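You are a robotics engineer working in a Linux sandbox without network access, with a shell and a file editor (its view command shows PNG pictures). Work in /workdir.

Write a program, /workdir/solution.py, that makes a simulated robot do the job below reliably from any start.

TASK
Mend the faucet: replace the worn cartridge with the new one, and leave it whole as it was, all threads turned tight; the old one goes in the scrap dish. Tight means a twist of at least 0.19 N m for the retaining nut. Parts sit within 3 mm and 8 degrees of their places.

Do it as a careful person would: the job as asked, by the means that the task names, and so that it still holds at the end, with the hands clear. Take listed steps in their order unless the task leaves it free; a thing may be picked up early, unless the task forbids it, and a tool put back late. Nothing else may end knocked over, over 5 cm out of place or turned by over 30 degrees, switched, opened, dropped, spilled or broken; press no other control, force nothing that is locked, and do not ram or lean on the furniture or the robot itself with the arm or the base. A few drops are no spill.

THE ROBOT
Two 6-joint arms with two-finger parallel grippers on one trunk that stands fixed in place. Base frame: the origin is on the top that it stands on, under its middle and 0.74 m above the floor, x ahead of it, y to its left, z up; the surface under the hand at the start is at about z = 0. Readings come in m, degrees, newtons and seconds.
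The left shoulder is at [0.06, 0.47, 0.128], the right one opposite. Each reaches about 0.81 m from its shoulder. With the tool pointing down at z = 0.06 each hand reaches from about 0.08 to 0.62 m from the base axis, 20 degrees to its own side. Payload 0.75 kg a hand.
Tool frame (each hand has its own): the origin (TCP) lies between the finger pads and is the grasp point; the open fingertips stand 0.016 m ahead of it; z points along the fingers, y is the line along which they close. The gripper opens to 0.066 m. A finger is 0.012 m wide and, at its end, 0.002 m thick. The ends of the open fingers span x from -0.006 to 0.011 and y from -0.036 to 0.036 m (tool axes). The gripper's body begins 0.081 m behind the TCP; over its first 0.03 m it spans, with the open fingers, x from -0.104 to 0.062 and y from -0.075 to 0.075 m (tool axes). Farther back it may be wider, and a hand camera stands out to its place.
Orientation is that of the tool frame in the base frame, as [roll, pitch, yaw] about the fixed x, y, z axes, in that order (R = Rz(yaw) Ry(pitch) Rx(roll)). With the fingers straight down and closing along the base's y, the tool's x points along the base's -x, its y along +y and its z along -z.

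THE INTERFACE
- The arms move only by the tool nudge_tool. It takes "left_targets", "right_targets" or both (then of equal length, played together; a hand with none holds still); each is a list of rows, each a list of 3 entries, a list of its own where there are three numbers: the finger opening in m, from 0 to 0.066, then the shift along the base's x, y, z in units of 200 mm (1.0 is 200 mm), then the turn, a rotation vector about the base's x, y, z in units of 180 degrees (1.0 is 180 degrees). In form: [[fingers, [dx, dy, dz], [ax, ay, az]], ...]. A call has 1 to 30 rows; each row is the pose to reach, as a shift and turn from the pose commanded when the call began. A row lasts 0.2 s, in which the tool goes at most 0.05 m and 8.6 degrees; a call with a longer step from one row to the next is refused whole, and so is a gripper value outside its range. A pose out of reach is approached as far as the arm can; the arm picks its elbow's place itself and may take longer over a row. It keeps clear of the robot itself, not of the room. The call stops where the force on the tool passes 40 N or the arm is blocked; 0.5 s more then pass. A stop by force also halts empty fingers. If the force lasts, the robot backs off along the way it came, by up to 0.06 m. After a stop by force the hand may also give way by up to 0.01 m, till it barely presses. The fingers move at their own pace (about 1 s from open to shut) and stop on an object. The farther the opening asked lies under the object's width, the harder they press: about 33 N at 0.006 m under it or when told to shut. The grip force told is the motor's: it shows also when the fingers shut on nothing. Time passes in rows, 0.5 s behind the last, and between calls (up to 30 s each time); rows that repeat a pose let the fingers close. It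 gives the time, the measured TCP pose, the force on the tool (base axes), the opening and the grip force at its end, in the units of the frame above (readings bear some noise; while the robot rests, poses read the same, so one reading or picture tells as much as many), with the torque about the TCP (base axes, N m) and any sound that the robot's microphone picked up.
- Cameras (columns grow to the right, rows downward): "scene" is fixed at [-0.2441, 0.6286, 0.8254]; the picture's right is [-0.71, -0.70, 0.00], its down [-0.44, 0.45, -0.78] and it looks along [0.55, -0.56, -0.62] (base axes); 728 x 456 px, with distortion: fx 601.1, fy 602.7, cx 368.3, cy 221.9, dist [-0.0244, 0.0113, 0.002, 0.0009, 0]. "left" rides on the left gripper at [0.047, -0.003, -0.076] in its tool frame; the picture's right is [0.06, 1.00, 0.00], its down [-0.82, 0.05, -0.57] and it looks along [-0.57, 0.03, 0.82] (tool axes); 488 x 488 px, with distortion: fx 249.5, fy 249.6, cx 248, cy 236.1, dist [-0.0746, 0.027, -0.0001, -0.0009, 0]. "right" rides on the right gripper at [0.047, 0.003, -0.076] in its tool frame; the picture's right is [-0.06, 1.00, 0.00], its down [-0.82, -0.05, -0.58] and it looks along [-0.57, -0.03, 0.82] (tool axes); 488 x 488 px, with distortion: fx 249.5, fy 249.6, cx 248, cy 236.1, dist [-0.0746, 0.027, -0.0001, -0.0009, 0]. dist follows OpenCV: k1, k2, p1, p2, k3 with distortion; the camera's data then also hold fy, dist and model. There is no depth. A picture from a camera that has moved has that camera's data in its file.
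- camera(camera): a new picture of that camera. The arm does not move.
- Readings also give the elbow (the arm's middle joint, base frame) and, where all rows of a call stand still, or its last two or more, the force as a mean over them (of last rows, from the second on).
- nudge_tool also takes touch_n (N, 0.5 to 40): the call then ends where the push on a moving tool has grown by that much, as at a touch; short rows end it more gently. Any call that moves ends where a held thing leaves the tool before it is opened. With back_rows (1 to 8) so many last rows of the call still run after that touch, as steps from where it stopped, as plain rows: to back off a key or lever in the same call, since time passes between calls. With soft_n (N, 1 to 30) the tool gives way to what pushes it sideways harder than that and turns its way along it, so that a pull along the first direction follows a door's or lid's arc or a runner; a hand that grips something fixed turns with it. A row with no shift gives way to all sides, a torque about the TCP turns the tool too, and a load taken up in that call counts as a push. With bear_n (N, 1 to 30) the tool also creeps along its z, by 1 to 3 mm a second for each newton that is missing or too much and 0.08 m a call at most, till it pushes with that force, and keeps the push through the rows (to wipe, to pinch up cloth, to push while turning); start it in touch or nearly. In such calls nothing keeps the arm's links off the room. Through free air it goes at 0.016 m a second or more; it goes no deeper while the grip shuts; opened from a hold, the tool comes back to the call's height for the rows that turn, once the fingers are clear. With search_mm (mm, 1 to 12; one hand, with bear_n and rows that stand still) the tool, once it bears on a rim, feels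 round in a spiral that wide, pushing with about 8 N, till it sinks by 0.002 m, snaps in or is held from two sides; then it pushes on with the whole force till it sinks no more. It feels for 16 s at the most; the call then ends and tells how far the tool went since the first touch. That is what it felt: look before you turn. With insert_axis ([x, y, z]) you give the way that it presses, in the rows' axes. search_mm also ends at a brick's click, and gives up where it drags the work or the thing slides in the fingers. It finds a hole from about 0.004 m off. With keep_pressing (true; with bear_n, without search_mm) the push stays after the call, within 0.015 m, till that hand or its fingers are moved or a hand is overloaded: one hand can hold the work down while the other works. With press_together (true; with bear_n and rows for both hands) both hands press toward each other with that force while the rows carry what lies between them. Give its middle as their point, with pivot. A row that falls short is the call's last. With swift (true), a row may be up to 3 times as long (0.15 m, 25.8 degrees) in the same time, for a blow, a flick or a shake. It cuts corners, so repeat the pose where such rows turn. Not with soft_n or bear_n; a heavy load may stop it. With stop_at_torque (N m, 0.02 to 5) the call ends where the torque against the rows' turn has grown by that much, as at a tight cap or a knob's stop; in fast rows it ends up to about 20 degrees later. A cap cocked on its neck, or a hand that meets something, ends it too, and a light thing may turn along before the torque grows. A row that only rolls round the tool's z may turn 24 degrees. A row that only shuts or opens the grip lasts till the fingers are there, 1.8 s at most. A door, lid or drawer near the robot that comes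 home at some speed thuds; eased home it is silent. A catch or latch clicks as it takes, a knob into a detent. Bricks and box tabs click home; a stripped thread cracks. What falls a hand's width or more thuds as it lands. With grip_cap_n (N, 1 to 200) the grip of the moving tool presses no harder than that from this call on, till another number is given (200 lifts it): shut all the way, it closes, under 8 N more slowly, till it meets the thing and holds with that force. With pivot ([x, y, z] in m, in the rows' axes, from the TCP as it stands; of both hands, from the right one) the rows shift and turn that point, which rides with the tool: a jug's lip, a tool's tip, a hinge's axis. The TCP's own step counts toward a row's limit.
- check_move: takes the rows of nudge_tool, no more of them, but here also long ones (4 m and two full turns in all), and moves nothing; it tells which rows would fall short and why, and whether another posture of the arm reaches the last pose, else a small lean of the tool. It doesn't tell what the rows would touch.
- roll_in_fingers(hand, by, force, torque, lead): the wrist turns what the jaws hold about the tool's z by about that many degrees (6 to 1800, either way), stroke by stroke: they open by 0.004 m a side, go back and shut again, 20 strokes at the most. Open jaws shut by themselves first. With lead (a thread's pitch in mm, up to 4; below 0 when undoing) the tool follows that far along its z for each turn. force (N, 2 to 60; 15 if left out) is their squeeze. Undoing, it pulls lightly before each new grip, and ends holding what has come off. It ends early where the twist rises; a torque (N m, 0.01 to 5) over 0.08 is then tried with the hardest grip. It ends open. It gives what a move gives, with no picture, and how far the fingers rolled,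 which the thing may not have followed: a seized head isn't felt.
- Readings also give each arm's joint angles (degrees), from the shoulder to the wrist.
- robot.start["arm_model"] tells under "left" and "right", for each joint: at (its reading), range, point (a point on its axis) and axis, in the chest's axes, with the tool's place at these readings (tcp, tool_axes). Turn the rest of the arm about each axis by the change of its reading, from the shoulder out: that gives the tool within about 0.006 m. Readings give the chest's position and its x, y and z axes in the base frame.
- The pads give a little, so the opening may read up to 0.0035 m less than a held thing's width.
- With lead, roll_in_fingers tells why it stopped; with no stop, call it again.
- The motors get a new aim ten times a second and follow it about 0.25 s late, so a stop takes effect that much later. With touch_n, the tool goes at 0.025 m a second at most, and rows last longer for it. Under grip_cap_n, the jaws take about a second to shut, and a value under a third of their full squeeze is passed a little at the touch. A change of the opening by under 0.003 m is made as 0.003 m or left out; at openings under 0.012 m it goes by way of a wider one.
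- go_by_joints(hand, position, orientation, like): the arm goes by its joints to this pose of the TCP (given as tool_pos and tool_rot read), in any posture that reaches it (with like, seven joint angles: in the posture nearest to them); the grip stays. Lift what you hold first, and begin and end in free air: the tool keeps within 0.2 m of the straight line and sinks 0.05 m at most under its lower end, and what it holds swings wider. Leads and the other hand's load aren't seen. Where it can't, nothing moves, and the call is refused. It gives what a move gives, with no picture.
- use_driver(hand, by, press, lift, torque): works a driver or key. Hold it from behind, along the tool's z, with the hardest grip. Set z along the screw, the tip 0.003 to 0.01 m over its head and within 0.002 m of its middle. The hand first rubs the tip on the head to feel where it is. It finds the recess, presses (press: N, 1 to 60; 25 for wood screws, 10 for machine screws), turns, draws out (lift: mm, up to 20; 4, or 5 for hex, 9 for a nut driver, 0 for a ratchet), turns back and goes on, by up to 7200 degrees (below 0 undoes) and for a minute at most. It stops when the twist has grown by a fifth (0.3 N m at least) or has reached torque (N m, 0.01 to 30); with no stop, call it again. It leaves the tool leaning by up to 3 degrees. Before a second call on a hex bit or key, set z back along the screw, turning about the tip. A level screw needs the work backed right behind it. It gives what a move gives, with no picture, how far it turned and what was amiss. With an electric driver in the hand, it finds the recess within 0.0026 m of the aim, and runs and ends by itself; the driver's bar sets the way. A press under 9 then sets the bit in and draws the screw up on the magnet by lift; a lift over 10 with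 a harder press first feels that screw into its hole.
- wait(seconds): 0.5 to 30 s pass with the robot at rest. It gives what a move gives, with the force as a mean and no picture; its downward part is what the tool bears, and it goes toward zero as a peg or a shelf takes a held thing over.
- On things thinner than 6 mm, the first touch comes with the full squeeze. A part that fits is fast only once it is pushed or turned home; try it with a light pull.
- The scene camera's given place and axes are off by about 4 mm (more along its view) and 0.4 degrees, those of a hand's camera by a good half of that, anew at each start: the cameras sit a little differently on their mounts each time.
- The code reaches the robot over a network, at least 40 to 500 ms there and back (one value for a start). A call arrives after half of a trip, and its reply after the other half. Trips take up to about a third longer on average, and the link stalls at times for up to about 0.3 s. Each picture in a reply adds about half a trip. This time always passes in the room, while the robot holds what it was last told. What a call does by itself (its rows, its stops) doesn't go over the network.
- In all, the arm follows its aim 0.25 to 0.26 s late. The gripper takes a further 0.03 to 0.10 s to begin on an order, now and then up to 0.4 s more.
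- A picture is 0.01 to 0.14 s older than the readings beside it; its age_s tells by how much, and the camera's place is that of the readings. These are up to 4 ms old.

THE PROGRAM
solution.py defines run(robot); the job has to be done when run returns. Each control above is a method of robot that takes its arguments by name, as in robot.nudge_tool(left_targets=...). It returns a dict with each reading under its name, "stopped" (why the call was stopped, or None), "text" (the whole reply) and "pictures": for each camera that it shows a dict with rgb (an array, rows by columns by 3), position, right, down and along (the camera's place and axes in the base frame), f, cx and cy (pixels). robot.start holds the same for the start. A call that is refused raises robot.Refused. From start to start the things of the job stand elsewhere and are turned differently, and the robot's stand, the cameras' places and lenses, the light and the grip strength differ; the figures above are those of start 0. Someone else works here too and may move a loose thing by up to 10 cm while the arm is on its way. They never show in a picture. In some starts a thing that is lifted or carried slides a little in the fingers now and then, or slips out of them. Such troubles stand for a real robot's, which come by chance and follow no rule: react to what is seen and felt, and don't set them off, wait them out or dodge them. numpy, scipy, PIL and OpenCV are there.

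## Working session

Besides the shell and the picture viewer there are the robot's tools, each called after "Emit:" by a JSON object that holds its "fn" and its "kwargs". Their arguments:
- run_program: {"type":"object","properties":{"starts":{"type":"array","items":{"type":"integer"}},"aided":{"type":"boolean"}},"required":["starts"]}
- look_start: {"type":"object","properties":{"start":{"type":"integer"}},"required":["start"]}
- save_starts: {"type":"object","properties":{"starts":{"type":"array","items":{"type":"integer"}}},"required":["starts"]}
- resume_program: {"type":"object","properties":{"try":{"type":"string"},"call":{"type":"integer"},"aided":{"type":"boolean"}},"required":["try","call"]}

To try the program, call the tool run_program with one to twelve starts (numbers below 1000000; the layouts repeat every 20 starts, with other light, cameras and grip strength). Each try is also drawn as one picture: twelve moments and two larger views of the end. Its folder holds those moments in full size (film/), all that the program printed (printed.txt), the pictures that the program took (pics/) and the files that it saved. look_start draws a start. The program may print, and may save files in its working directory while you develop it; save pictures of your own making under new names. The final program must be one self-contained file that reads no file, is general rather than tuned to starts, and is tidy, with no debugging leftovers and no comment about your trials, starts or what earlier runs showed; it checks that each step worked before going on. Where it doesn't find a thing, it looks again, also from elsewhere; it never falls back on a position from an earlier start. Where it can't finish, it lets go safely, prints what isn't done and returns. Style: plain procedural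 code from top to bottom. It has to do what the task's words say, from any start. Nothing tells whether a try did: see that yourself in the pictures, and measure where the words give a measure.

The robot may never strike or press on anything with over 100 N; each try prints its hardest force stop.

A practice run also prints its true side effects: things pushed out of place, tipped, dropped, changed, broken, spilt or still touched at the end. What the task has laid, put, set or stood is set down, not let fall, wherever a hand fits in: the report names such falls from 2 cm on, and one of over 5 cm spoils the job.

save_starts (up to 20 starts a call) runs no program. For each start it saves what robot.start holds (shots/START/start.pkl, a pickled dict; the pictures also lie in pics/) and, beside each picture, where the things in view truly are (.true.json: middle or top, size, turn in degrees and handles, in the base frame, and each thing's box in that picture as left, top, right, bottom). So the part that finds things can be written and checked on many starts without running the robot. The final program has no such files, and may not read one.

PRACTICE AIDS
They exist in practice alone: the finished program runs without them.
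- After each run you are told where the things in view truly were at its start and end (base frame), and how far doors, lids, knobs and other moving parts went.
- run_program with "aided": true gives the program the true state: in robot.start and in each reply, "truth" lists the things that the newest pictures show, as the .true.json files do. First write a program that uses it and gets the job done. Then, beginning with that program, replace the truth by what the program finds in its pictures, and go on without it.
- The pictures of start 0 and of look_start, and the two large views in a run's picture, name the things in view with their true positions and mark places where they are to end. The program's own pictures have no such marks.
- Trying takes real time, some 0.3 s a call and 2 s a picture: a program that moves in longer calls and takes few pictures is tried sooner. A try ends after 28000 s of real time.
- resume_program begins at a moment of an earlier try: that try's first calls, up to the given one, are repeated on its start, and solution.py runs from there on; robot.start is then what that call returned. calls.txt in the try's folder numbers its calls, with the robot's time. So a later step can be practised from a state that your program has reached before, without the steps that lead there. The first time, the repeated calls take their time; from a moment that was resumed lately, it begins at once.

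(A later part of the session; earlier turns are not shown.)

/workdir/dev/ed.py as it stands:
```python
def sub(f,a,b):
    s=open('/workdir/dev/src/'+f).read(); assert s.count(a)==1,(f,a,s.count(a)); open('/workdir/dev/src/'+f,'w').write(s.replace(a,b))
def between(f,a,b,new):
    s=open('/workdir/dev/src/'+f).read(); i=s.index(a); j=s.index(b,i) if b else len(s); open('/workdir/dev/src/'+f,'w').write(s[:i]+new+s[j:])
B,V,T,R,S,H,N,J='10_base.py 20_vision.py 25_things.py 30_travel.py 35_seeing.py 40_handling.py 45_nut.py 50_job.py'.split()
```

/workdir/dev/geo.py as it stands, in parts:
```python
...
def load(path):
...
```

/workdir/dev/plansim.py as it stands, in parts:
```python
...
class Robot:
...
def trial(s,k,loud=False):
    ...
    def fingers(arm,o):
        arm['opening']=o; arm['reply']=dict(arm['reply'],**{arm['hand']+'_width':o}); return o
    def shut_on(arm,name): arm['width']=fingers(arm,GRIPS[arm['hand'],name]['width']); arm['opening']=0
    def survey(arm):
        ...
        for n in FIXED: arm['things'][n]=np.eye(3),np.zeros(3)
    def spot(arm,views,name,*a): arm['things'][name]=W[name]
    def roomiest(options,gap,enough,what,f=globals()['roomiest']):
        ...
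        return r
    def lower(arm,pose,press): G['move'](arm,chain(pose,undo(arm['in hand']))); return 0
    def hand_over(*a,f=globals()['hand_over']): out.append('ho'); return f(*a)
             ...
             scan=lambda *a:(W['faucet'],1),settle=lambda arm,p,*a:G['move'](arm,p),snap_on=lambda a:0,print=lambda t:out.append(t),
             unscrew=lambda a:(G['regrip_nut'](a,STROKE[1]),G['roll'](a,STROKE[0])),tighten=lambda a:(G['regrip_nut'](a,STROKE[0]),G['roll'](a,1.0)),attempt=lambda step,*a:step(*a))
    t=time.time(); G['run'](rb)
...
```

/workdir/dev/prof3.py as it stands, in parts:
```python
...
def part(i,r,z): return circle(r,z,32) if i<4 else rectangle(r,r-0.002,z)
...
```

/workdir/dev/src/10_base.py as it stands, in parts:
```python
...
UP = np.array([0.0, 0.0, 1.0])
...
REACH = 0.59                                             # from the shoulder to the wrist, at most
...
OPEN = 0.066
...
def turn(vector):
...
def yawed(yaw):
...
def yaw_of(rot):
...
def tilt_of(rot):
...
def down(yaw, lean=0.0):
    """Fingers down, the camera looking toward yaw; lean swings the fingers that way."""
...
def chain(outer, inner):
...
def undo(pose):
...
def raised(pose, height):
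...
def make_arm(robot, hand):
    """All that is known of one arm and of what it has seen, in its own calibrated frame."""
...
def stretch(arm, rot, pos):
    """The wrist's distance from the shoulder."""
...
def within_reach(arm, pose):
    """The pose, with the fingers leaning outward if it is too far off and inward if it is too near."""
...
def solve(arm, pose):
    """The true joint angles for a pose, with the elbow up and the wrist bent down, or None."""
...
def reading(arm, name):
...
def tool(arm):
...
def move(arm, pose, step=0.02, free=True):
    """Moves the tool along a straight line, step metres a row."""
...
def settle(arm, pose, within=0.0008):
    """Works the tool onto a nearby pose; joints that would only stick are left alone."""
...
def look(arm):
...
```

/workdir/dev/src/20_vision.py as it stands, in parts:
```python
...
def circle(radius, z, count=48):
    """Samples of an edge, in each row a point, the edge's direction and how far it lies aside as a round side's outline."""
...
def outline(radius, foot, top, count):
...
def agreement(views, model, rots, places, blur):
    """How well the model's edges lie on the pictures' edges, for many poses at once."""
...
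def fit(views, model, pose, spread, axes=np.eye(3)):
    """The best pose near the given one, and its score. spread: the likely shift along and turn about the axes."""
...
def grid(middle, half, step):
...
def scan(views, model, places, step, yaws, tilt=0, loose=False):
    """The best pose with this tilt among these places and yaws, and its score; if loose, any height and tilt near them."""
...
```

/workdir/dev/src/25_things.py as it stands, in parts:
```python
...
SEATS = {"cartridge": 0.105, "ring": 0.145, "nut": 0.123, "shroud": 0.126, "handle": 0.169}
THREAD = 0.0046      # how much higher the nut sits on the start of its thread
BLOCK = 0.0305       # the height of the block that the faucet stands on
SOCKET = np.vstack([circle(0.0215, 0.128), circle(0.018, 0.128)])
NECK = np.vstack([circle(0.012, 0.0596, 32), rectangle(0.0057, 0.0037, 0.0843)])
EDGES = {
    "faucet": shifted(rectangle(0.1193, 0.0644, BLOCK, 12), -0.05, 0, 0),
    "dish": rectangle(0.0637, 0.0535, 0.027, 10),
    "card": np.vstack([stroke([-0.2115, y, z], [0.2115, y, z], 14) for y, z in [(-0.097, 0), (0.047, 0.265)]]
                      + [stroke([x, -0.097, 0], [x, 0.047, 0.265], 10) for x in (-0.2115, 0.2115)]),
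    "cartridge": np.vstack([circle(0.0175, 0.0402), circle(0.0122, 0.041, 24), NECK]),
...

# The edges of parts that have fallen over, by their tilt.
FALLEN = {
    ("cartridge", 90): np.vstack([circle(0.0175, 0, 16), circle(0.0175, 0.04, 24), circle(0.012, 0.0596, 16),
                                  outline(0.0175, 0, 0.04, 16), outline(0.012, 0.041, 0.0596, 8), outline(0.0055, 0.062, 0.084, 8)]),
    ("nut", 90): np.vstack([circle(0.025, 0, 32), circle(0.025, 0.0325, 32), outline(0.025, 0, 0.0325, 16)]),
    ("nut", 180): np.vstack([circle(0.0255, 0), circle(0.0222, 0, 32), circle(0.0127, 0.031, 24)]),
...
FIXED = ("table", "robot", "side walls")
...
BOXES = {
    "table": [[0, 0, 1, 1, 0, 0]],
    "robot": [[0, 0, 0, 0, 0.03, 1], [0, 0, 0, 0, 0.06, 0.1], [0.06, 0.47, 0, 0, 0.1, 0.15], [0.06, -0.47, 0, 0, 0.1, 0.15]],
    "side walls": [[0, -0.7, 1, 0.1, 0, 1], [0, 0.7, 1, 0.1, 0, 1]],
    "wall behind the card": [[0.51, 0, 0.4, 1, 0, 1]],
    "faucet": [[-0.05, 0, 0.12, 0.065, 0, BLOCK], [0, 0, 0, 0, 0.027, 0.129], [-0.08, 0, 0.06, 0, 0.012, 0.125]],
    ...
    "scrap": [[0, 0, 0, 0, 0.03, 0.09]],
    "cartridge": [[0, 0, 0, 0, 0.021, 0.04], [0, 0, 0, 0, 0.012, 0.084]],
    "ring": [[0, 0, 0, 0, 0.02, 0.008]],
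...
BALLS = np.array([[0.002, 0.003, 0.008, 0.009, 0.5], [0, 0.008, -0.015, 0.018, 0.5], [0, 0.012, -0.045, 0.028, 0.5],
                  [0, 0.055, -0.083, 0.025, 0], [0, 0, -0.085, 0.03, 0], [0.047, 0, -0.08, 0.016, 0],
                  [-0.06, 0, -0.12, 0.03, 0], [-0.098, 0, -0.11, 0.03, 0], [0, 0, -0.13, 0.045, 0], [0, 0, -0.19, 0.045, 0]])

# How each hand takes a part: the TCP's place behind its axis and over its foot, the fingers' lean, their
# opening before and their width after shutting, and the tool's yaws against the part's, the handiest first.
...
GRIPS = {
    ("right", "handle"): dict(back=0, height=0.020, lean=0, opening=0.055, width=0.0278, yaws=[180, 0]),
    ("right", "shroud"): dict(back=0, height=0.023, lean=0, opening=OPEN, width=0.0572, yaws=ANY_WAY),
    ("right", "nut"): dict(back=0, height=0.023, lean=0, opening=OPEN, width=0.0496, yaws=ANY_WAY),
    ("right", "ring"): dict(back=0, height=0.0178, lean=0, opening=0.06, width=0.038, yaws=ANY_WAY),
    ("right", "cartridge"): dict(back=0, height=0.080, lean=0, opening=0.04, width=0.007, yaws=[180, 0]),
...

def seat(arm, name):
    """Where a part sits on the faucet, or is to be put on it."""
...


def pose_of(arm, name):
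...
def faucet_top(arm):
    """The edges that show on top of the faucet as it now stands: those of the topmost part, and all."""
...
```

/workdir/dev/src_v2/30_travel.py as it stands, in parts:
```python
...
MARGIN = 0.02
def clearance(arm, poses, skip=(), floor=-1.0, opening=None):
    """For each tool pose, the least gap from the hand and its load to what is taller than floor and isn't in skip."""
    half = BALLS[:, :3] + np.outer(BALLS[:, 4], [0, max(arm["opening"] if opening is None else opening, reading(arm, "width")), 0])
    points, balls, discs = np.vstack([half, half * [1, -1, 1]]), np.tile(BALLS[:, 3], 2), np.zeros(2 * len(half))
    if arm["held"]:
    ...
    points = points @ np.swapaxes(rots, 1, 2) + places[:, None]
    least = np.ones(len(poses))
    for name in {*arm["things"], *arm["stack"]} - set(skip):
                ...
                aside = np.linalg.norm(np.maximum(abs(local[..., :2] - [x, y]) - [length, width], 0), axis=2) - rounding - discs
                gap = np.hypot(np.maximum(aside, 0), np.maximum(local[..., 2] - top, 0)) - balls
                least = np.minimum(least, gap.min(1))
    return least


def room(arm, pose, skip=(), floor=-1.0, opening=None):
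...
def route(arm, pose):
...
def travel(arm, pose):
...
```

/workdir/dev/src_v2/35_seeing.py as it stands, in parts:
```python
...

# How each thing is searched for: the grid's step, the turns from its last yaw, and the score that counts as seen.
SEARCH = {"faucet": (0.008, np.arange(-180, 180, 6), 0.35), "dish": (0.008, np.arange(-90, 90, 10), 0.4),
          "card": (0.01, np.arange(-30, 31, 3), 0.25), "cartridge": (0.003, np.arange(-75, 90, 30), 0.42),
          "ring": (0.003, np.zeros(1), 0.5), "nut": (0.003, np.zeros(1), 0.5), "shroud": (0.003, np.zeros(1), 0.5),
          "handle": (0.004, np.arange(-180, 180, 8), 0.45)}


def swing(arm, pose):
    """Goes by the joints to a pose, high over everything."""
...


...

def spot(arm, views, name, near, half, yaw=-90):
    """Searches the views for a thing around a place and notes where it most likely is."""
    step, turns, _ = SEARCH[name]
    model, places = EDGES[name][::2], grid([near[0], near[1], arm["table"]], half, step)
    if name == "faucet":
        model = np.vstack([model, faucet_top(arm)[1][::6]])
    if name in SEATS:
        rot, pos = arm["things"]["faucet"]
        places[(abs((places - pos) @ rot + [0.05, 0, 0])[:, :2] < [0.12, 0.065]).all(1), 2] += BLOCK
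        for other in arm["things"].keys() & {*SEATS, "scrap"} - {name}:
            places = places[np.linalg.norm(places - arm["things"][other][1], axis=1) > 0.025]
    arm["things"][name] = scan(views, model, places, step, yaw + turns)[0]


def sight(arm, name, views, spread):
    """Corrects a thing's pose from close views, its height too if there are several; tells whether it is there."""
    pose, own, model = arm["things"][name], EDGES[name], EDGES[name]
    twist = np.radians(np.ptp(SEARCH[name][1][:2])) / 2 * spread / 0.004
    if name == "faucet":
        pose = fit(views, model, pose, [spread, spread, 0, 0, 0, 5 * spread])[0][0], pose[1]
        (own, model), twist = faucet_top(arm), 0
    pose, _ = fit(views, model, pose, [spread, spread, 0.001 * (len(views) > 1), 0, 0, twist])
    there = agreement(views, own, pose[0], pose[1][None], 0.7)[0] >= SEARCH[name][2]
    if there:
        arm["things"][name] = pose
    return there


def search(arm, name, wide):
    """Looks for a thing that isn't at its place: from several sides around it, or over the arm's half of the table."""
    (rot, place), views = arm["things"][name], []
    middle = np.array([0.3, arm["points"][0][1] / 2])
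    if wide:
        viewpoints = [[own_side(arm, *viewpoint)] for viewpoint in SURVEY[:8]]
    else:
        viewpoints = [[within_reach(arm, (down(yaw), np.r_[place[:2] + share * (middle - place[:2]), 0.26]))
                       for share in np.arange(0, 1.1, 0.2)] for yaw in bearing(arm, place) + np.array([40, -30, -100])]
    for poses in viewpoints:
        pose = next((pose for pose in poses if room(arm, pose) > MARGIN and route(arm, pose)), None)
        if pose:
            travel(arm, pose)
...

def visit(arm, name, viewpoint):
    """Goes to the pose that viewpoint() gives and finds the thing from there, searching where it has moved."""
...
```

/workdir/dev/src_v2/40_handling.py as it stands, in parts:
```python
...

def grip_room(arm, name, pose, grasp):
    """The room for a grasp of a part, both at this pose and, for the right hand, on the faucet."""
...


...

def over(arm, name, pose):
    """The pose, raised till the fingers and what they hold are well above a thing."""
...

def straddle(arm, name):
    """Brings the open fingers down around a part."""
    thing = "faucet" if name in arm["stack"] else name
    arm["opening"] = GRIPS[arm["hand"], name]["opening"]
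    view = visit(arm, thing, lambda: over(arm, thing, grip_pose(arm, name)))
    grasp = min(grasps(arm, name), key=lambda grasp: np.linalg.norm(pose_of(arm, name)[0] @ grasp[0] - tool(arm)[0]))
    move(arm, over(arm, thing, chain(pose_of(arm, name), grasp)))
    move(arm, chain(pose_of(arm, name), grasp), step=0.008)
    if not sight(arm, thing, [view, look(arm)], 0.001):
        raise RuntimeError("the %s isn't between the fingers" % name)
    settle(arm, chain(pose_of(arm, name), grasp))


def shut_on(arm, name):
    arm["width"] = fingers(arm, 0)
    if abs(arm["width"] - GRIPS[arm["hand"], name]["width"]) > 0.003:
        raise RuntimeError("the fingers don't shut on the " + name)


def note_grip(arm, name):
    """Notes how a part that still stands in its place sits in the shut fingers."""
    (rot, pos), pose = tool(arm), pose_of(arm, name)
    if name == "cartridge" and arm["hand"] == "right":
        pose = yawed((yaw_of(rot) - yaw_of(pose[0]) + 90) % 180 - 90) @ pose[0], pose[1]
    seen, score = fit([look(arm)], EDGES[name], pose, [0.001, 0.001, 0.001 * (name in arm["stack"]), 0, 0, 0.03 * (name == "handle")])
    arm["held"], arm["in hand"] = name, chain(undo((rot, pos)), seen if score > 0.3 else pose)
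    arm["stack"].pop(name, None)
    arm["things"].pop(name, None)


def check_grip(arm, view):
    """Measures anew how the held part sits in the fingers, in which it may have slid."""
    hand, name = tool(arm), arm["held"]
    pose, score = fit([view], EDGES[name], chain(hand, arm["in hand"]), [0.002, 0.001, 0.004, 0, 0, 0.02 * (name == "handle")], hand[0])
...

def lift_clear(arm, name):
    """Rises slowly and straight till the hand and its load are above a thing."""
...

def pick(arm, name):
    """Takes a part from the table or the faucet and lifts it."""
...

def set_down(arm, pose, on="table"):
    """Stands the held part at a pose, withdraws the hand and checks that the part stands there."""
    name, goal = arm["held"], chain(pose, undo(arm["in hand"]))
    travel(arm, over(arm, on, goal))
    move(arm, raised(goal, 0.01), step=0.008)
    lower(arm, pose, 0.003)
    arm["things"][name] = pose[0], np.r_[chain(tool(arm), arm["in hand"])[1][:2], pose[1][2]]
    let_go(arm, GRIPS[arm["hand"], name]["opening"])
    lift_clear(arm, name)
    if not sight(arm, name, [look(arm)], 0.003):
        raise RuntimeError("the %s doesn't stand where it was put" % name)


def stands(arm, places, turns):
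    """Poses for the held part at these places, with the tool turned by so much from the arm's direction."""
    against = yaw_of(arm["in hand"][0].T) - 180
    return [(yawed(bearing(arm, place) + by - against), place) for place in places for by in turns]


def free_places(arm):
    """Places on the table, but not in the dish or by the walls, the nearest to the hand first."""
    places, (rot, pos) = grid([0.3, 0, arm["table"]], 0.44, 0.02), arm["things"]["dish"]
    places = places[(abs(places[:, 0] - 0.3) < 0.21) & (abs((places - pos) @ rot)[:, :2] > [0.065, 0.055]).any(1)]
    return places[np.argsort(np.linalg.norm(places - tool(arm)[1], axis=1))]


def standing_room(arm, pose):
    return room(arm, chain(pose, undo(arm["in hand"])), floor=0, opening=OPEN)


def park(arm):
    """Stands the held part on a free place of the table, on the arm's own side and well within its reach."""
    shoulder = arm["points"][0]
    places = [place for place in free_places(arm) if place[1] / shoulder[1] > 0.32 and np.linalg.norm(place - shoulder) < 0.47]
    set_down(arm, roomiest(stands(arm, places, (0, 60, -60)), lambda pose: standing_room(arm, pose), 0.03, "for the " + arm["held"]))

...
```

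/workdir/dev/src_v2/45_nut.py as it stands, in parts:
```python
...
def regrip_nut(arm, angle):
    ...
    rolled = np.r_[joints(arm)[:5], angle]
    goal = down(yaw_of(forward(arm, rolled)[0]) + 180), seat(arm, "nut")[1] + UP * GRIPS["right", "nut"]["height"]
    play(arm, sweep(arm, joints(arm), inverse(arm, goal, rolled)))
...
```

View /workdir/v/a.png

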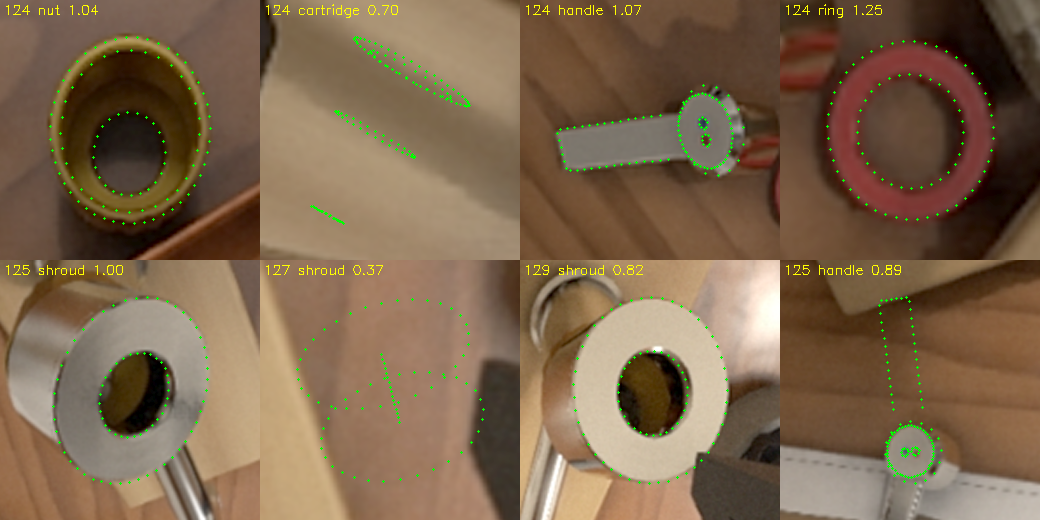

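```bash
cd /workdir/dev; python - <<'E'
from ed import *
# ---- things
sub(T,'''# The edges of parts that have fallen over, by their tilt.
FALLEN = {
    ("cartridge", 90): np.vstack([circle(0.0175, 0, 16), circle(0.0175, 0.04, 24), circle(0.012, 0.0596, 16),
                                  outline(0.0175, 0, 0.04, 16), outline(0.012, 0.041, 0.0596, 8), outline(0.0055, 0.062, 0.084, 8)]),
''','''# The edges of parts that lean, lie or stand on their heads, by their tilt.
LEANING = -28
WHOLE_CARTRIDGE = np.vstack([circle(0.0175, 0, 16), circle(0.0175, 0.04, 24), circle(0.012, 0.0596, 16), outline(0.0175, 0, 0.04, 16),
                             outline(0.012, 0.041, 0.0596, 8), outline(0.0055, 0.062, 0.084, 8)])
TILTED = {
    **{(name, tilt): EDGES[name] for name in SEATS for tilt in (0, LEANING)},
    ("cartridge", LEANING): WHOLE_CARTRIDGE,
    ("cartridge", 90): WHOLE_CARTRIDGE,
''')
sub(T,'''    "cartridge": [[0, 0, 0, 0, 0.021, 0.04]''','''    "spare": [[0, 0, 0, 0, 0.021, 0.084]],
    "cartridge": [[0, 0, 0, 0, 0.021, 0.04]''')
between(T,'# How each hand takes a part','def seat','''# How a part is taken: the height on its axis that comes between the pads, the fingers' opening before and their
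# width after shutting, and the tool's yaws and leans against the part, the handiest first.
ANY_WAY = [180, 150, 210, 120, 240, 90, 270, 60, 300, 30, 330, 0]
STRAIGHT = {
    "handle": dict(height=0.014, opening=0.055, width=0.0278, yaws=[180, 0], leans=[0]),
    "shroud": dict(height=0.017, opening=OPEN, width=0.0572, yaws=ANY_WAY, leans=[0]),
    "nut": dict(height=0.017, opening=OPEN, width=0.0496, yaws=ANY_WAY, leans=[0]),
    "ring": dict(height=0.0118, opening=0.06, width=0.038, yaws=ANY_WAY, leans=[0]),
    "cartridge": dict(height=0.074, opening=0.04, width=0.007, yaws=[180, 0], leans=[0])}
SLANTED = {name: dict(grip, leans=[35, 55, 0, -35, 145, -125]) for name, grip in STRAIGHT.items()}
SLANTED["cartridge"].update(height=0.057, opening=0.055, width=0.0226, yaws=ANY_WAY)
PADS = 0.006         # how far ahead of the TCP the pads hold a part


def grasp_of(grip, yaw, lean):
    """The tool's pose in the frame of the part that it grips."""
    return down(yaw, lean), UP * grip["height"] - PADS * down(yaw, lean)[:, 2]


def edges_of(name, pose):
    tilts = [tilt for part, tilt in TILTED if part == name]
    return TILTED[name, min(tilts, key=lambda tilt: abs(abs(tilt) - tilt_of(pose[0])))] if tilts else EDGES[name]


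def upright(pose):
    return tilt_of(pose[0]) < 10


def foot_height(name, tilt):
    """How high the middle of a tilted part's foot is over what the part rests on."""
    radius, height = {"cartridge": (0.0175, 0)}.get(name, BOXES[name][0][4:])
    return radius * abs(np.sin(np.radians(tilt))) + height * max(-np.cos(np.radians(tilt)), 0)


def in_dish(arm, places):
    rot, pos = arm["things"]["dish"]
    return (abs((places - pos) @ rot)[..., :2] < [0.06, 0.05]).all(-1)


def ground(arm, places):
    """How high over the table a part rests at these places."""
    rot, pos = arm["things"]["faucet"]
    return BLOCK * (abs((places - pos) @ rot + [0.05, 0, 0])[..., :2] < [0.12, 0.065]).all(-1) + DISH * in_dish(arm, places)


def off_axis(arm, place):
    """How far a place is from the faucet's axis."""
    return np.linalg.norm((place - arm["things"]["faucet"][1])[:2])


''')
sub(T,'''SOCKET =''','''DISH = 0.004         # the height of the dish's floor
SOCKET =''')
# ---- travel
between(R,'''    points, balls, discs =''','''    least = np.ones''','''    points, balls, discs = np.vstack([half, half * [1, -1, 1]]), np.tile(BALLS[:, 3], (len(poses), 2)), np.zeros(2 * len(half))
    rots, places = map(np.array, zip(*poses))
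    if arm["held"]:
        rot, pos = arm["in hand"]
        rims = np.array([[x, y, z, radius] for x, y, _, _, radius, top in BOXES[arm["held"]] for z in (0, top)])
        dips = np.outer(np.linalg.norm((rots @ rot)[:, :2, 2], axis=1), rims[:, 3])
        points, balls, discs = np.vstack([points, rims[:, :3] @ rot.T + pos]), np.c_[balls, dips], np.r_[discs, rims[:, 3]]
    points = points @ np.swapaxes(rots, 1, 2) + places[:, None]
''')
sub(R,'''                gap = np.hypot(np.maximum(aside, 0), np.maximum(local[..., 2] - top, 0)) - balls
                least = np.minimum(least, gap.min(1))
''','''                beyond = np.maximum(local[..., 2] - top, -local[..., 2] * (name in SEATS))
                least = np.minimum(least, (np.hypot(np.maximum(aside, 0), np.maximum(beyond, 0)) - balls).min(1))
''')
# ---- seeing
between(S,'def spot(','def visit','''def spot(arm, views, name, near, half, yaw=-90):
    """The likeliest pose of an upright thing that the views show around a place."""
    step, turns, _ = SEARCH[name]
    model = np.vstack([EDGES[name][::2], faucet_top(arm)[1][::6]]) if name == "faucet" else EDGES[name][::2]
    return scan(views, model, grid([near[0], near[1], arm["table"]], half, step), step, yaw + turns)[0]


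def spot_loose(arm, views, name, near, half):
    """The likeliest pose and score of a part that may stand, lean or lie anywhere around a place, or hang on the faucet."""
    step, turns, _ = SEARCH[name]
    places, found = grid([near[0], near[1], arm["table"]], half, step), []
    places = places[abs(places[:, 0] - 0.26) < 0.32] 
    places[:, 2] += ground(arm, places)
    for other in arm["things"].keys() & {*SEATS, "scrap", "spare"} - {name}:
        places = places[np.linalg.norm(places - arm["things"][other][1], axis=1) > 0.025]
    on_faucet = np.vstack([grid(seat(arm, name)[1] + UP * height, 0.016, step) for height in np.arange(-step, 0.04, step)])
    for tilt in [tilt for part, tilt in TILTED if part == name]:
        feet = np.vstack([places + UP * foot_height(name, tilt)] + [on_faucet] * (tilt < 90))
        pose, score = scan(views, TILTED[name, tilt][::2], feet, step, np.arange(0, 360, 10) if tilt % 180 else turns, tilt, tilt == LEANING)
        if tilt != LEANING or 14 < tilt_of(pose[0]) < 50:
            found.append((pose, score * (0.85 if tilt == LEANING else 1)))
    return max(found, key=lambda pair: pair[1])


def sight(arm, name, views, spread):
    """Corrects a thing's pose from close views, its height too if there are several; tells whether it is there."""
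    pose = arm["things"][name]
    own = model = edges_of(name, pose)
    twist, enough = np.radians(np.ptp(SEARCH[name][1][:2])) / 2 * spread / 0.004, SEARCH[name][2]
    if name == "faucet":
        pose = fit(views, model, pose, [spread, spread, 0, 0, 0, 5 * spread])[0][0], pose[1]
        (own, model), twist = faucet_top(arm), 0
    elif not upright(pose):
        twist, enough, spread = 20 * spread, 0.35, spread + 0.002
    pose, _ = fit(views, model, pose, [spread, spread, spread * (len(views) > 1), 0, 0, twist])
    there = agreement(views, own, pose[0], pose[1][None], 0.7)[0] >= enough
    if there:
        arm["things"][name] = pose
    return there


def look_from(arm, viewpoints):
    """A view from each viewpoint, which is a list of poses: from the first of them that the hand can get to."""
    views = [look(arm)]
    for poses in viewpoints:
        pose = next((pose for pose in poses if room(arm, pose) > MARGIN and route(arm, pose)), None)
        if pose:
            travel(arm, pose)
            views.append(look(arm))
    return views[1:] or views


def search(arm, name, wide):
    """Looks for a thing that isn't at its place: from several sides around it, or over the arm's half of the table."""
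    (rot, place), middle = pose_of(arm, name), np.array([0.3, 0.4 * arm["points"][0][1], 0.0])
    if wide:
        views = look_from(arm, [[own_side(arm, *viewpoint)] for viewpoint in SURVEY[:8]])
    else:
        views = look_from(arm, [[within_reach(arm, (down(yaw), (place + share * (middle - place)) * [1, 1, 0] + yawed(yaw) @ [-0.05, 0, 0.28]))
                                 for share in np.arange(0, 1.1, 0.2)] for yaw in bearing(arm, place) + np.array([70, -10, -100])])
    near, half = (middle, 0.4) if wide else (place, 0.16)
    if name not in SEATS:
        arm["things"][name] = spot(arm, views, name, near, half, yaw_of(rot))
        return
    if off_axis(arm, place) < 0.08:
        faucet = arm["things"]["faucet"]
        arm["things"]["faucet"] = spot(arm, views, "faucet", faucet[1], 0.04, yaw_of(faucet[0]))
    pose, score = spot_loose(arm, views, name, near, half)
    if score < 0.55 and not wide:
        return search(arm, name, wide=True)
    if upright(pose) and off_axis(arm, pose[1]) < 0.004 and abs(pose[1][2] - seat(arm, name)[1][2]) < 0.01:
        arm["stack"][name] = seat(arm, name)[1][2] - arm["things"]["faucet"][1][2]
        arm["things"].pop(name, None)
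    else:
        arm["stack"].pop(name, None)
        arm["things"][name] = pose


''')
sub(S,'0.32] \n','0.32]\n')
between(S,'# How each thing is searched','def swing','''# How each thing is searched for: the grid's step, the turns from its last yaw, and the score that counts as seen.
SEARCH = {"faucet": (0.008, np.arange(-180, 180, 6), 0.35), "dish": (0.008, np.arange(-90, 90, 10), 0.4),
          "card": (0.01, np.arange(-30, 31, 3), 0.25), "cartridge": (0.003, np.arange(-75, 90, 30), 0.42),
          "ring": (0.004, np.zeros(1), 0.5), "nut": (0.004, np.zeros(1), 0.5), "shroud": (0.004, np.zeros(1), 0.5),
          "handle": (0.004, np.arange(-180, 180, 8), 0.45)}


''')
# ---- handling
between(H,'def grip_room','def over(','''def grip_room(arm, name, pose, grip, grasp):
    """The room for a grasp of a part at this pose and, if the grip is the one for mounting it, on the faucet too."""
    hand, faucet = chain(pose, grasp), ["faucet", name, *arm["stack"]]
    skip = faucet if pose[1][2] > arm["table"] + 0.09 else [name]
    if clearance(arm, [hand], skip, opening=grip["opening"])[0] < -0.004:
        return -1.0
    here = room(arm, hand, skip, ground(arm, pose[1]), grip["opening"])
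    return min(here, room(arm, chain(seat(arm, name), grasp), faucet)) if grip is STRAIGHT[name] else here


def room_to_take(arm, name, pose):
    return max(grip_room(arm, name, pose, STRAIGHT[name], grasp_of(STRAIGHT[name], yaw, 0)) for yaw in STRAIGHT[name]["yaws"])


def choose_grasp(arm, name):
    """The handiest grasp that has room; a slanted one is handy where the wrist bends least."""
    pose, grip, options = pose_of(arm, name), arm["grip"], []
    easy = pose[0].T @ down(bearing(arm, pose[1]), 15)
    for lean in grip["leans"]:
        options += sorted([grasp_of(grip, yaw, lean) for yaw in grip["yaws"]],
                          key=lambda grasp: (grip is SLANTED[name]) * np.linalg.norm(grasp[0] - easy))
    return roomiest(options, lambda grasp: grip_room(arm, name, pose, grip, grasp), MARGIN, "to take the " + name)


''')
between(H,'def straddle','def check_grip','''def straddle(arm, name):
    """Brings the open fingers down around a part."""
    def viewpoint():
        arm["grasp"] = choose_grasp(arm, name)
        return over(arm, thing, chain(pose_of(arm, name), arm["grasp"]))

    thing, arm["opening"] = "faucet" if name in arm["stack"] else name, arm["grip"]["opening"]
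    view = visit(arm, thing, viewpoint)
    move(arm, over(arm, thing, chain(pose_of(arm, name), arm["grasp"])))
    move(arm, chain(pose_of(arm, name), arm["grasp"]), step=0.008)
    if not sight(arm, thing, [view, look(arm)], 0.001):
        raise RuntimeError("the %s isn't between the fingers" % name)
    settle(arm, chain(pose_of(arm, name), arm["grasp"]))


def shut_on(arm, name):
    arm["width"] = fingers(arm, 0)
    if abs(arm["width"] - arm["grip"]["width"]) > 0.003:
        raise RuntimeError("the fingers don't shut on the " + name)


def note_grip(arm, name):
    """Notes how a part that is still in its place sits in the shut fingers."""
    (rot, pos), pose = tool(arm), pose_of(arm, name)
    if arm["grip"] is STRAIGHT["cartridge"]:
        pose = yawed((yaw_of(rot) - yaw_of(pose[0]) + 90) % 180 - 90) @ pose[0], pose[1]
    seen, score = fit([look(arm)], edges_of(name, pose), pose, [0.001, 0.001, 0.001 * (name in arm["stack"]), 0, 0, 0.03 * (name == "handle")])
    arm["held"], arm["in hand"] = name, chain(undo((rot, pos)), seen if score > 0.3 else pose)
    arm["stack"].pop(name, None)
    arm["things"].pop(name, None)


''')
between(H,'def pick','def lower','''def pick(arm, name, grips=STRAIGHT):
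    """Takes a part from where it is and lifts it."""
    arm["grip"] = grips[name]
    straddle(arm, name)
    if name == "nut" and name in arm["stack"]:
        unscrew(arm)
    shut_on(arm, name)
    note_grip(arm, name)
    lift_clear(arm)


''')
between(H,'def lift_clear','def pick','''def lift_clear(arm, name=None):
    """Rises slowly and straight till the hand and its load are above a thing, or above the faucet if they are on it."""
    place = tool(arm)[1]
    on_faucet = off_axis(arm, place) < 0.04 and place[2] > arm["table"] + 0.11
    move(arm, over(arm, name or ("faucet" if on_faucet else "table"), tool(arm)), step=0.006)


''')
between(H,'def set_down','def standing_room','''def set_down(arm, pose, on="table"):
    """Puts the held part down at a pose and withdraws the hand."""
    name, goal = arm["held"], chain(pose, undo(arm["in hand"]))
    travel(arm, over(arm, on, goal))
    move(arm, raised(goal, 0.01), step=0.008)
    lower(arm, pose, 0.003)
    arm["things"][name] = pose[0], np.r_[chain(tool(arm), arm["in hand"])[1][:2], pose[1][2]]
    let_go(arm, arm["grip"]["opening"])
    lift_clear(arm, name)


def stands(arm, places, turns):
    """Poses for the held part at these places, with the tool turned by so much from the arm's direction.

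    The part stands, unless it is held upside down: then it can only be brought to lie.
    """
    hand = arm["in hand"][0].T
    back = yawed(np.degrees(np.arctan2(hand[0, 1], hand[1, 1])))
    ahead, _, up = back @ hand[:, 2]
    tilt = 90 * np.sign(ahead) * (up > 0)
    return [(yawed(bearing(arm, place) + by) @ turn([0, np.radians(tilt), 0]) @ back, place + UP * foot_height(arm["held"], tilt))
            for place in places for by in turns]


def free_places(arm):
    """Places on the table, but not in the dish, the nearest to the hand first."""
    places = grid([0.3, 0, arm["table"]], 0.44, 0.02)
    places = places[(abs(places[:, 0] - 0.3) < 0.21) & (ground(arm, places) == 0)]
    return places[np.argsort(np.linalg.norm(places - tool(arm)[1], axis=1))]


''')
sub(H,'(0, 60, -60))','(0, 60, -60, 120, -120))')
sub(N,'''UP * GRIPS["right", "nut"]["height"]''','''UP * (STRAIGHT["nut"]["height"] + PADS)''')
open('src/50_job.py','w').write('''

# ---------------------------------------------------------------- getting a part to the right hand

def go_home(arm):
    travel(arm, own_side(arm, *HOME))


def ready(arm, name):
    """Tells whether a part is on the faucet, or stands where the straight grip can take it."""
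    return name in arm["stack"] or upright(arm["things"][name]) and room_to_take(arm, name, arm["things"][name]) > 0.003


def hand_over(left, name, right):
    """The left hand takes a part and puts it down where the right one can take it."""
    def gap(pose):
        rot, pos = chain(undo(left["from right"]), pose)
        if stretch(right, down(0), pos + UP * 0.08) > REACH - 0.02:
            return -1.0
        return min(standing_room(left, pose), room_to_take(right, name, (rot if upright(pose) else np.eye(3), pos)))

    left["things"].update({thing: chain(left["from right"], pose) for thing, pose in right["things"].items() if thing not in FIXED})
    left["stack"] = dict(right["stack"])
    pick(left, name, SLANTED)
    set_down(left, roomiest(stands(left, free_places(left), (0, 25, -25, 60, -60)), gap, 0.03, "to hand the %s over" % name))


def free_hand(arm):
    """Puts down what the fingers still hold, or else opens them and rises; tells whether it put something down."""
    width, place = reading(arm, "width"), tool(arm)[1]
    if arm["held"] and width > 0.003 and not (width < arm["width"] - 0.003 and off_axis(arm, place) < 0.03):
        arm["width"] = width
        if place[2] < 0.24:
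            lift_clear(arm)
        park(arm)
        return True
    if arm["held"]:
        arm["things"][arm["held"]] = np.eye(3), np.r_[place[:2], arm["table"]]
    let_go(arm, OPEN)
    move(arm, raised(tool(arm), max(0.25 - place[2], 0.0)), step=0.008)
    return False


def attempt(step, name, right, left):
    """Runs a step of the right hand with a part, which is fetched first where it lies awkwardly or out of reach.

    After a mishap the hand is freed, the part is searched for and the step begins anew.
    """
    arm, mishaps, lost = right, 0, False
    for _ in range(12):
        try:
            if lost and not free_hand(arm):
                search(arm, name, wide=mishaps % 3 == 0)
            lost = False
            if arm is left:
                right["things"][name] = chain(undo(left["from right"]), left["things"][name])
                go_home(left)
                arm = right
            if ready(right, name):
                return step(right, name)
            if right["things"][name][1][1] < 0:
                pick(right, name, SLANTED)
                park(right)
            else:
                go_home(right)
                arm = left
                hand_over(left, name, right)
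        except (RuntimeError, right["robot"].Refused) as trouble:
            print("Mishap: %s." % trouble)
            mishaps, lost = mishaps + 1, True
            if mishaps == 7:
                break
    raise RuntimeError("the tries with the %s keep failing" % name)


# ---------------------------------------------------------------- the job

def look_around(right, left):
    """Each hand looks over its side; the faucet, which both of them see, ties their frames together."""
    swing(left, own_side(left, *HOME))
    right["stack"], views = dict(SEATS), survey(right)
    for name, near in [("faucet", (0.22, -0.07)), ("dish", (0.3, -0.33)), ("card", (0.5, -0.03))]:
        right["things"][name] = spot(right, views, name, near, 0.16)
    right["things"]["wall behind the card"] = np.eye(3), right["things"]["card"][1]
    swing(right, own_side(right, *HOME))
    views, faucet = survey(left), right["things"]["faucet"]
    places = grid(np.r_[faucet[1][:2], left["table"]], 0.048, 0.008)
    seen = scan(views, EDGES["faucet"], places, 0.008, yaw_of(faucet[0]) + np.arange(-6, 7, 3))[0]
    left["from right"] = chain(seen, undo(faucet))
    right["things"]["spare"] = chain(undo(left["from right"]), spot(left, views, "cartridge", (0.28, 0.25), 0.18))
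    swing(left, own_side(left, *HOME))


def take_off(arm, name):
    """Takes a part off the faucet and stands it aside."""
    pick(arm, name)
    park(arm)
    if not sight(arm, name, [look(arm)], 0.003):
        raise RuntimeError("the %s doesn't stand where it was put" % name)


def scrap(arm, name):
    """Takes the worn cartridge and stands it in the dish; the new one then goes by its name."""
    def stand():
        rot, pos = arm["things"]["dish"]
        places = pos + np.array(sorted(grid(UP * DISH, 0.015, 0.015), key=np.linalg.norm)) @ rot.T
        return roomiest(stands(arm, places, (0, 45, -45, 90, -90)), lambda pose: standing_room(arm, pose), MARGIN, "over the dish")

    pick(arm, name)
    visit(arm, "dish", lambda: raised(chain(stand(), undo(arm["in hand"])), 0.12))
    set_down(arm, stand(), "dish")
    view = look(arm)
    if not (sight(arm, name, [view], 0.003) and sight(arm, "dish", [view], 0.004) and in_dish(arm, arm["things"][name][1])):
        raise RuntimeError("the worn cartridge doesn't stand in the dish")
    arm["things"].update(scrap=arm["things"][name], cartridge=arm["things"].pop("spare"))


def put_on(arm, name):
    """Puts a part on the faucet, makes it fast and checks that it shows there."""
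    pick(arm, name)
    mount(arm)
    if name == "handle":
        snap_on(arm)
    arm["stack"][name] = SEATS[name] + THREAD * (name == "nut")
    if name == "nut":
        tighten(arm)
    let_go(arm, arm["grip"]["opening"])
    lift_clear(arm)
    if not sight(arm, "faucet", [look(arm)], 0.003):
        raise RuntimeError("the %s doesn't show on the faucet" % name)


def run(robot):
    right, left = make_arm(robot, "right"), make_arm(robot, "left")
    to_do = ([("take the %s off" % name, take_off, name) for name in ("handle", "shroud", "nut", "ring")]
             + [("put the worn cartridge in the dish", scrap, "cartridge")]
             + [("put the %s on" % name, put_on, name) for name in SEATS])
    try:
        look_around(right, left)
        while to_do:
            attempt(*to_do[0][1:], right, left)
            to_do.pop(0)
        print("The faucet is mended.")
    except (RuntimeError, robot.Refused) as trouble:
        print("Stopped, because %s. Not done: %s." % (trouble, ", ".join(step[0] for step in to_do)))
    for arm in (left, right):
        try:
            free_hand(arm)
            go_home(arm)
        except (RuntimeError, robot.Refused) as trouble:
            print("The %s hand stays where it is, because %s." % (arm["hand"], trouble))
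''')
s=open('plansim.py').read()
s=s.replace("GRIPS[arm['hand'],name]['width']","arm['grip']['width']").replace("def spot(arm,views,name,*a): arm['things'][name]=W[name]","def spot(arm,views,name,*a): return W[name]").replace(",attempt=lambda step,*a:step(*a))",",search=lambda *a,**k:0)")
open('plansim.py','w').write(s)
E
python plansim.py one 3 0; python - <<'E'
from plansim import *
rb=Robot(); rb.start=pickle.load(open('/workdir/shots/15/start.pkl','rb'))
for h in ('right','left'):
    a=make_arm(rb,h)
    print([np.degrees(solve(a,own_side(a,*p))).round().tolist() for p in SURVEY+[HOME]])
E
```

```text
to take the handle 118 [ 0.  0. 20.] -0
for the handle 34 [ 260. -160.    0.] 117
to take the shroud 118 [ 0.  0. 23.] -0
for the shroud 47 [ 160. -160.    0.] -168
to take the nut 118 [ 0.  0. 23.] -0
for the nut 32 [ 360. -160.    0.] -125
to take the ring 118 [ 0.  0. 18.] -0
for the ring 32 [ 140. -240.    0.] -109
to take the cartridge 118 [ 0.  0. 80.] -0
over the dish 29 [ 358. -317.    4.] -153
over the dish 29 [ 358. -317.    4.] -153
to take the cartridge 67 [-3. -2. 62.] -150
to hand the cartridge over 38 [400. -40.   0.] -146
to take the cartridge 61 [ 0.  0. 80.] -0
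to take the ring 38 [ 0.  0. 18.] -0
to take the nut 37 [ 0.  0. 23.] -0
to take the shroud 48 [ 0.  0. 23.] -0
to take the handle 38 [ 0.  0. 20.] -0
['The faucet is mended.']
{'faucet': (array([254., -21.]), -69), 'dish': (array([ 358., -317.]), -75), 'cartridge': (array([349., 214.]), -100), 'card': (array([600., -22.]), -91)}
[[16.0, -18.0, 102.0, 7.0, 104.0, 47.0], [45.0, -14.0, 97.0, 0.0, 97.0, 25.0], [50.0, 4.0, 77.0, 0.0, 99.0, 50.0], [66.0, 17.0, 61.0, -8.0, 96.0, 55.0], [73.0, 23.0, 53.0, 2.0, 114.0, 13.0], [66.0, -7.0, 92.0, 4.0, 85.0, -24.0], [61.0, 19.0, 59.0, -10.0, 104.0, -81.0], [43.0, 2.0, 85.0, -13.0, 101.0, -59.0], [34.0, -12.0, 116.0, -0.0, 76.0, -16.0], [32.0, -17.0, 123.0, 3.0, 78.0, 41.0], [12.0, -21.0, 101.0, 0.0, 100.0, 12.0]]
[[16.0, -18.0, 102.0, 7.0, 104.0, 47.0], [45.0, -14.0, 97.0, 0.0, 97.0, 25.0], [50.0, 4.0, 77.0, 0.0, 99.0, 50.0], [66.0, 17.0, 61.0, -8.0, 96.0, 55.0], [73.0, 23.0, 53.0, 2.0, 114.0, 13.0], [66.0, -7.0, 92.0, 4.0, 85.0, -24.0], [61.0, 19.0, 59.0, -10.0, 104.0, -81.0], [43.0, 2.0, 85.0, -13.0, 101.0, -59.0], [34.0, -12.0, 116.0, -0.0, 76.0, -16.0], [32.0, -17.0, 123.0, 3.0, 78.0, 41.0], [12.0, -21.0, 101.0, 0.0, 100.0, 12.0]]
```

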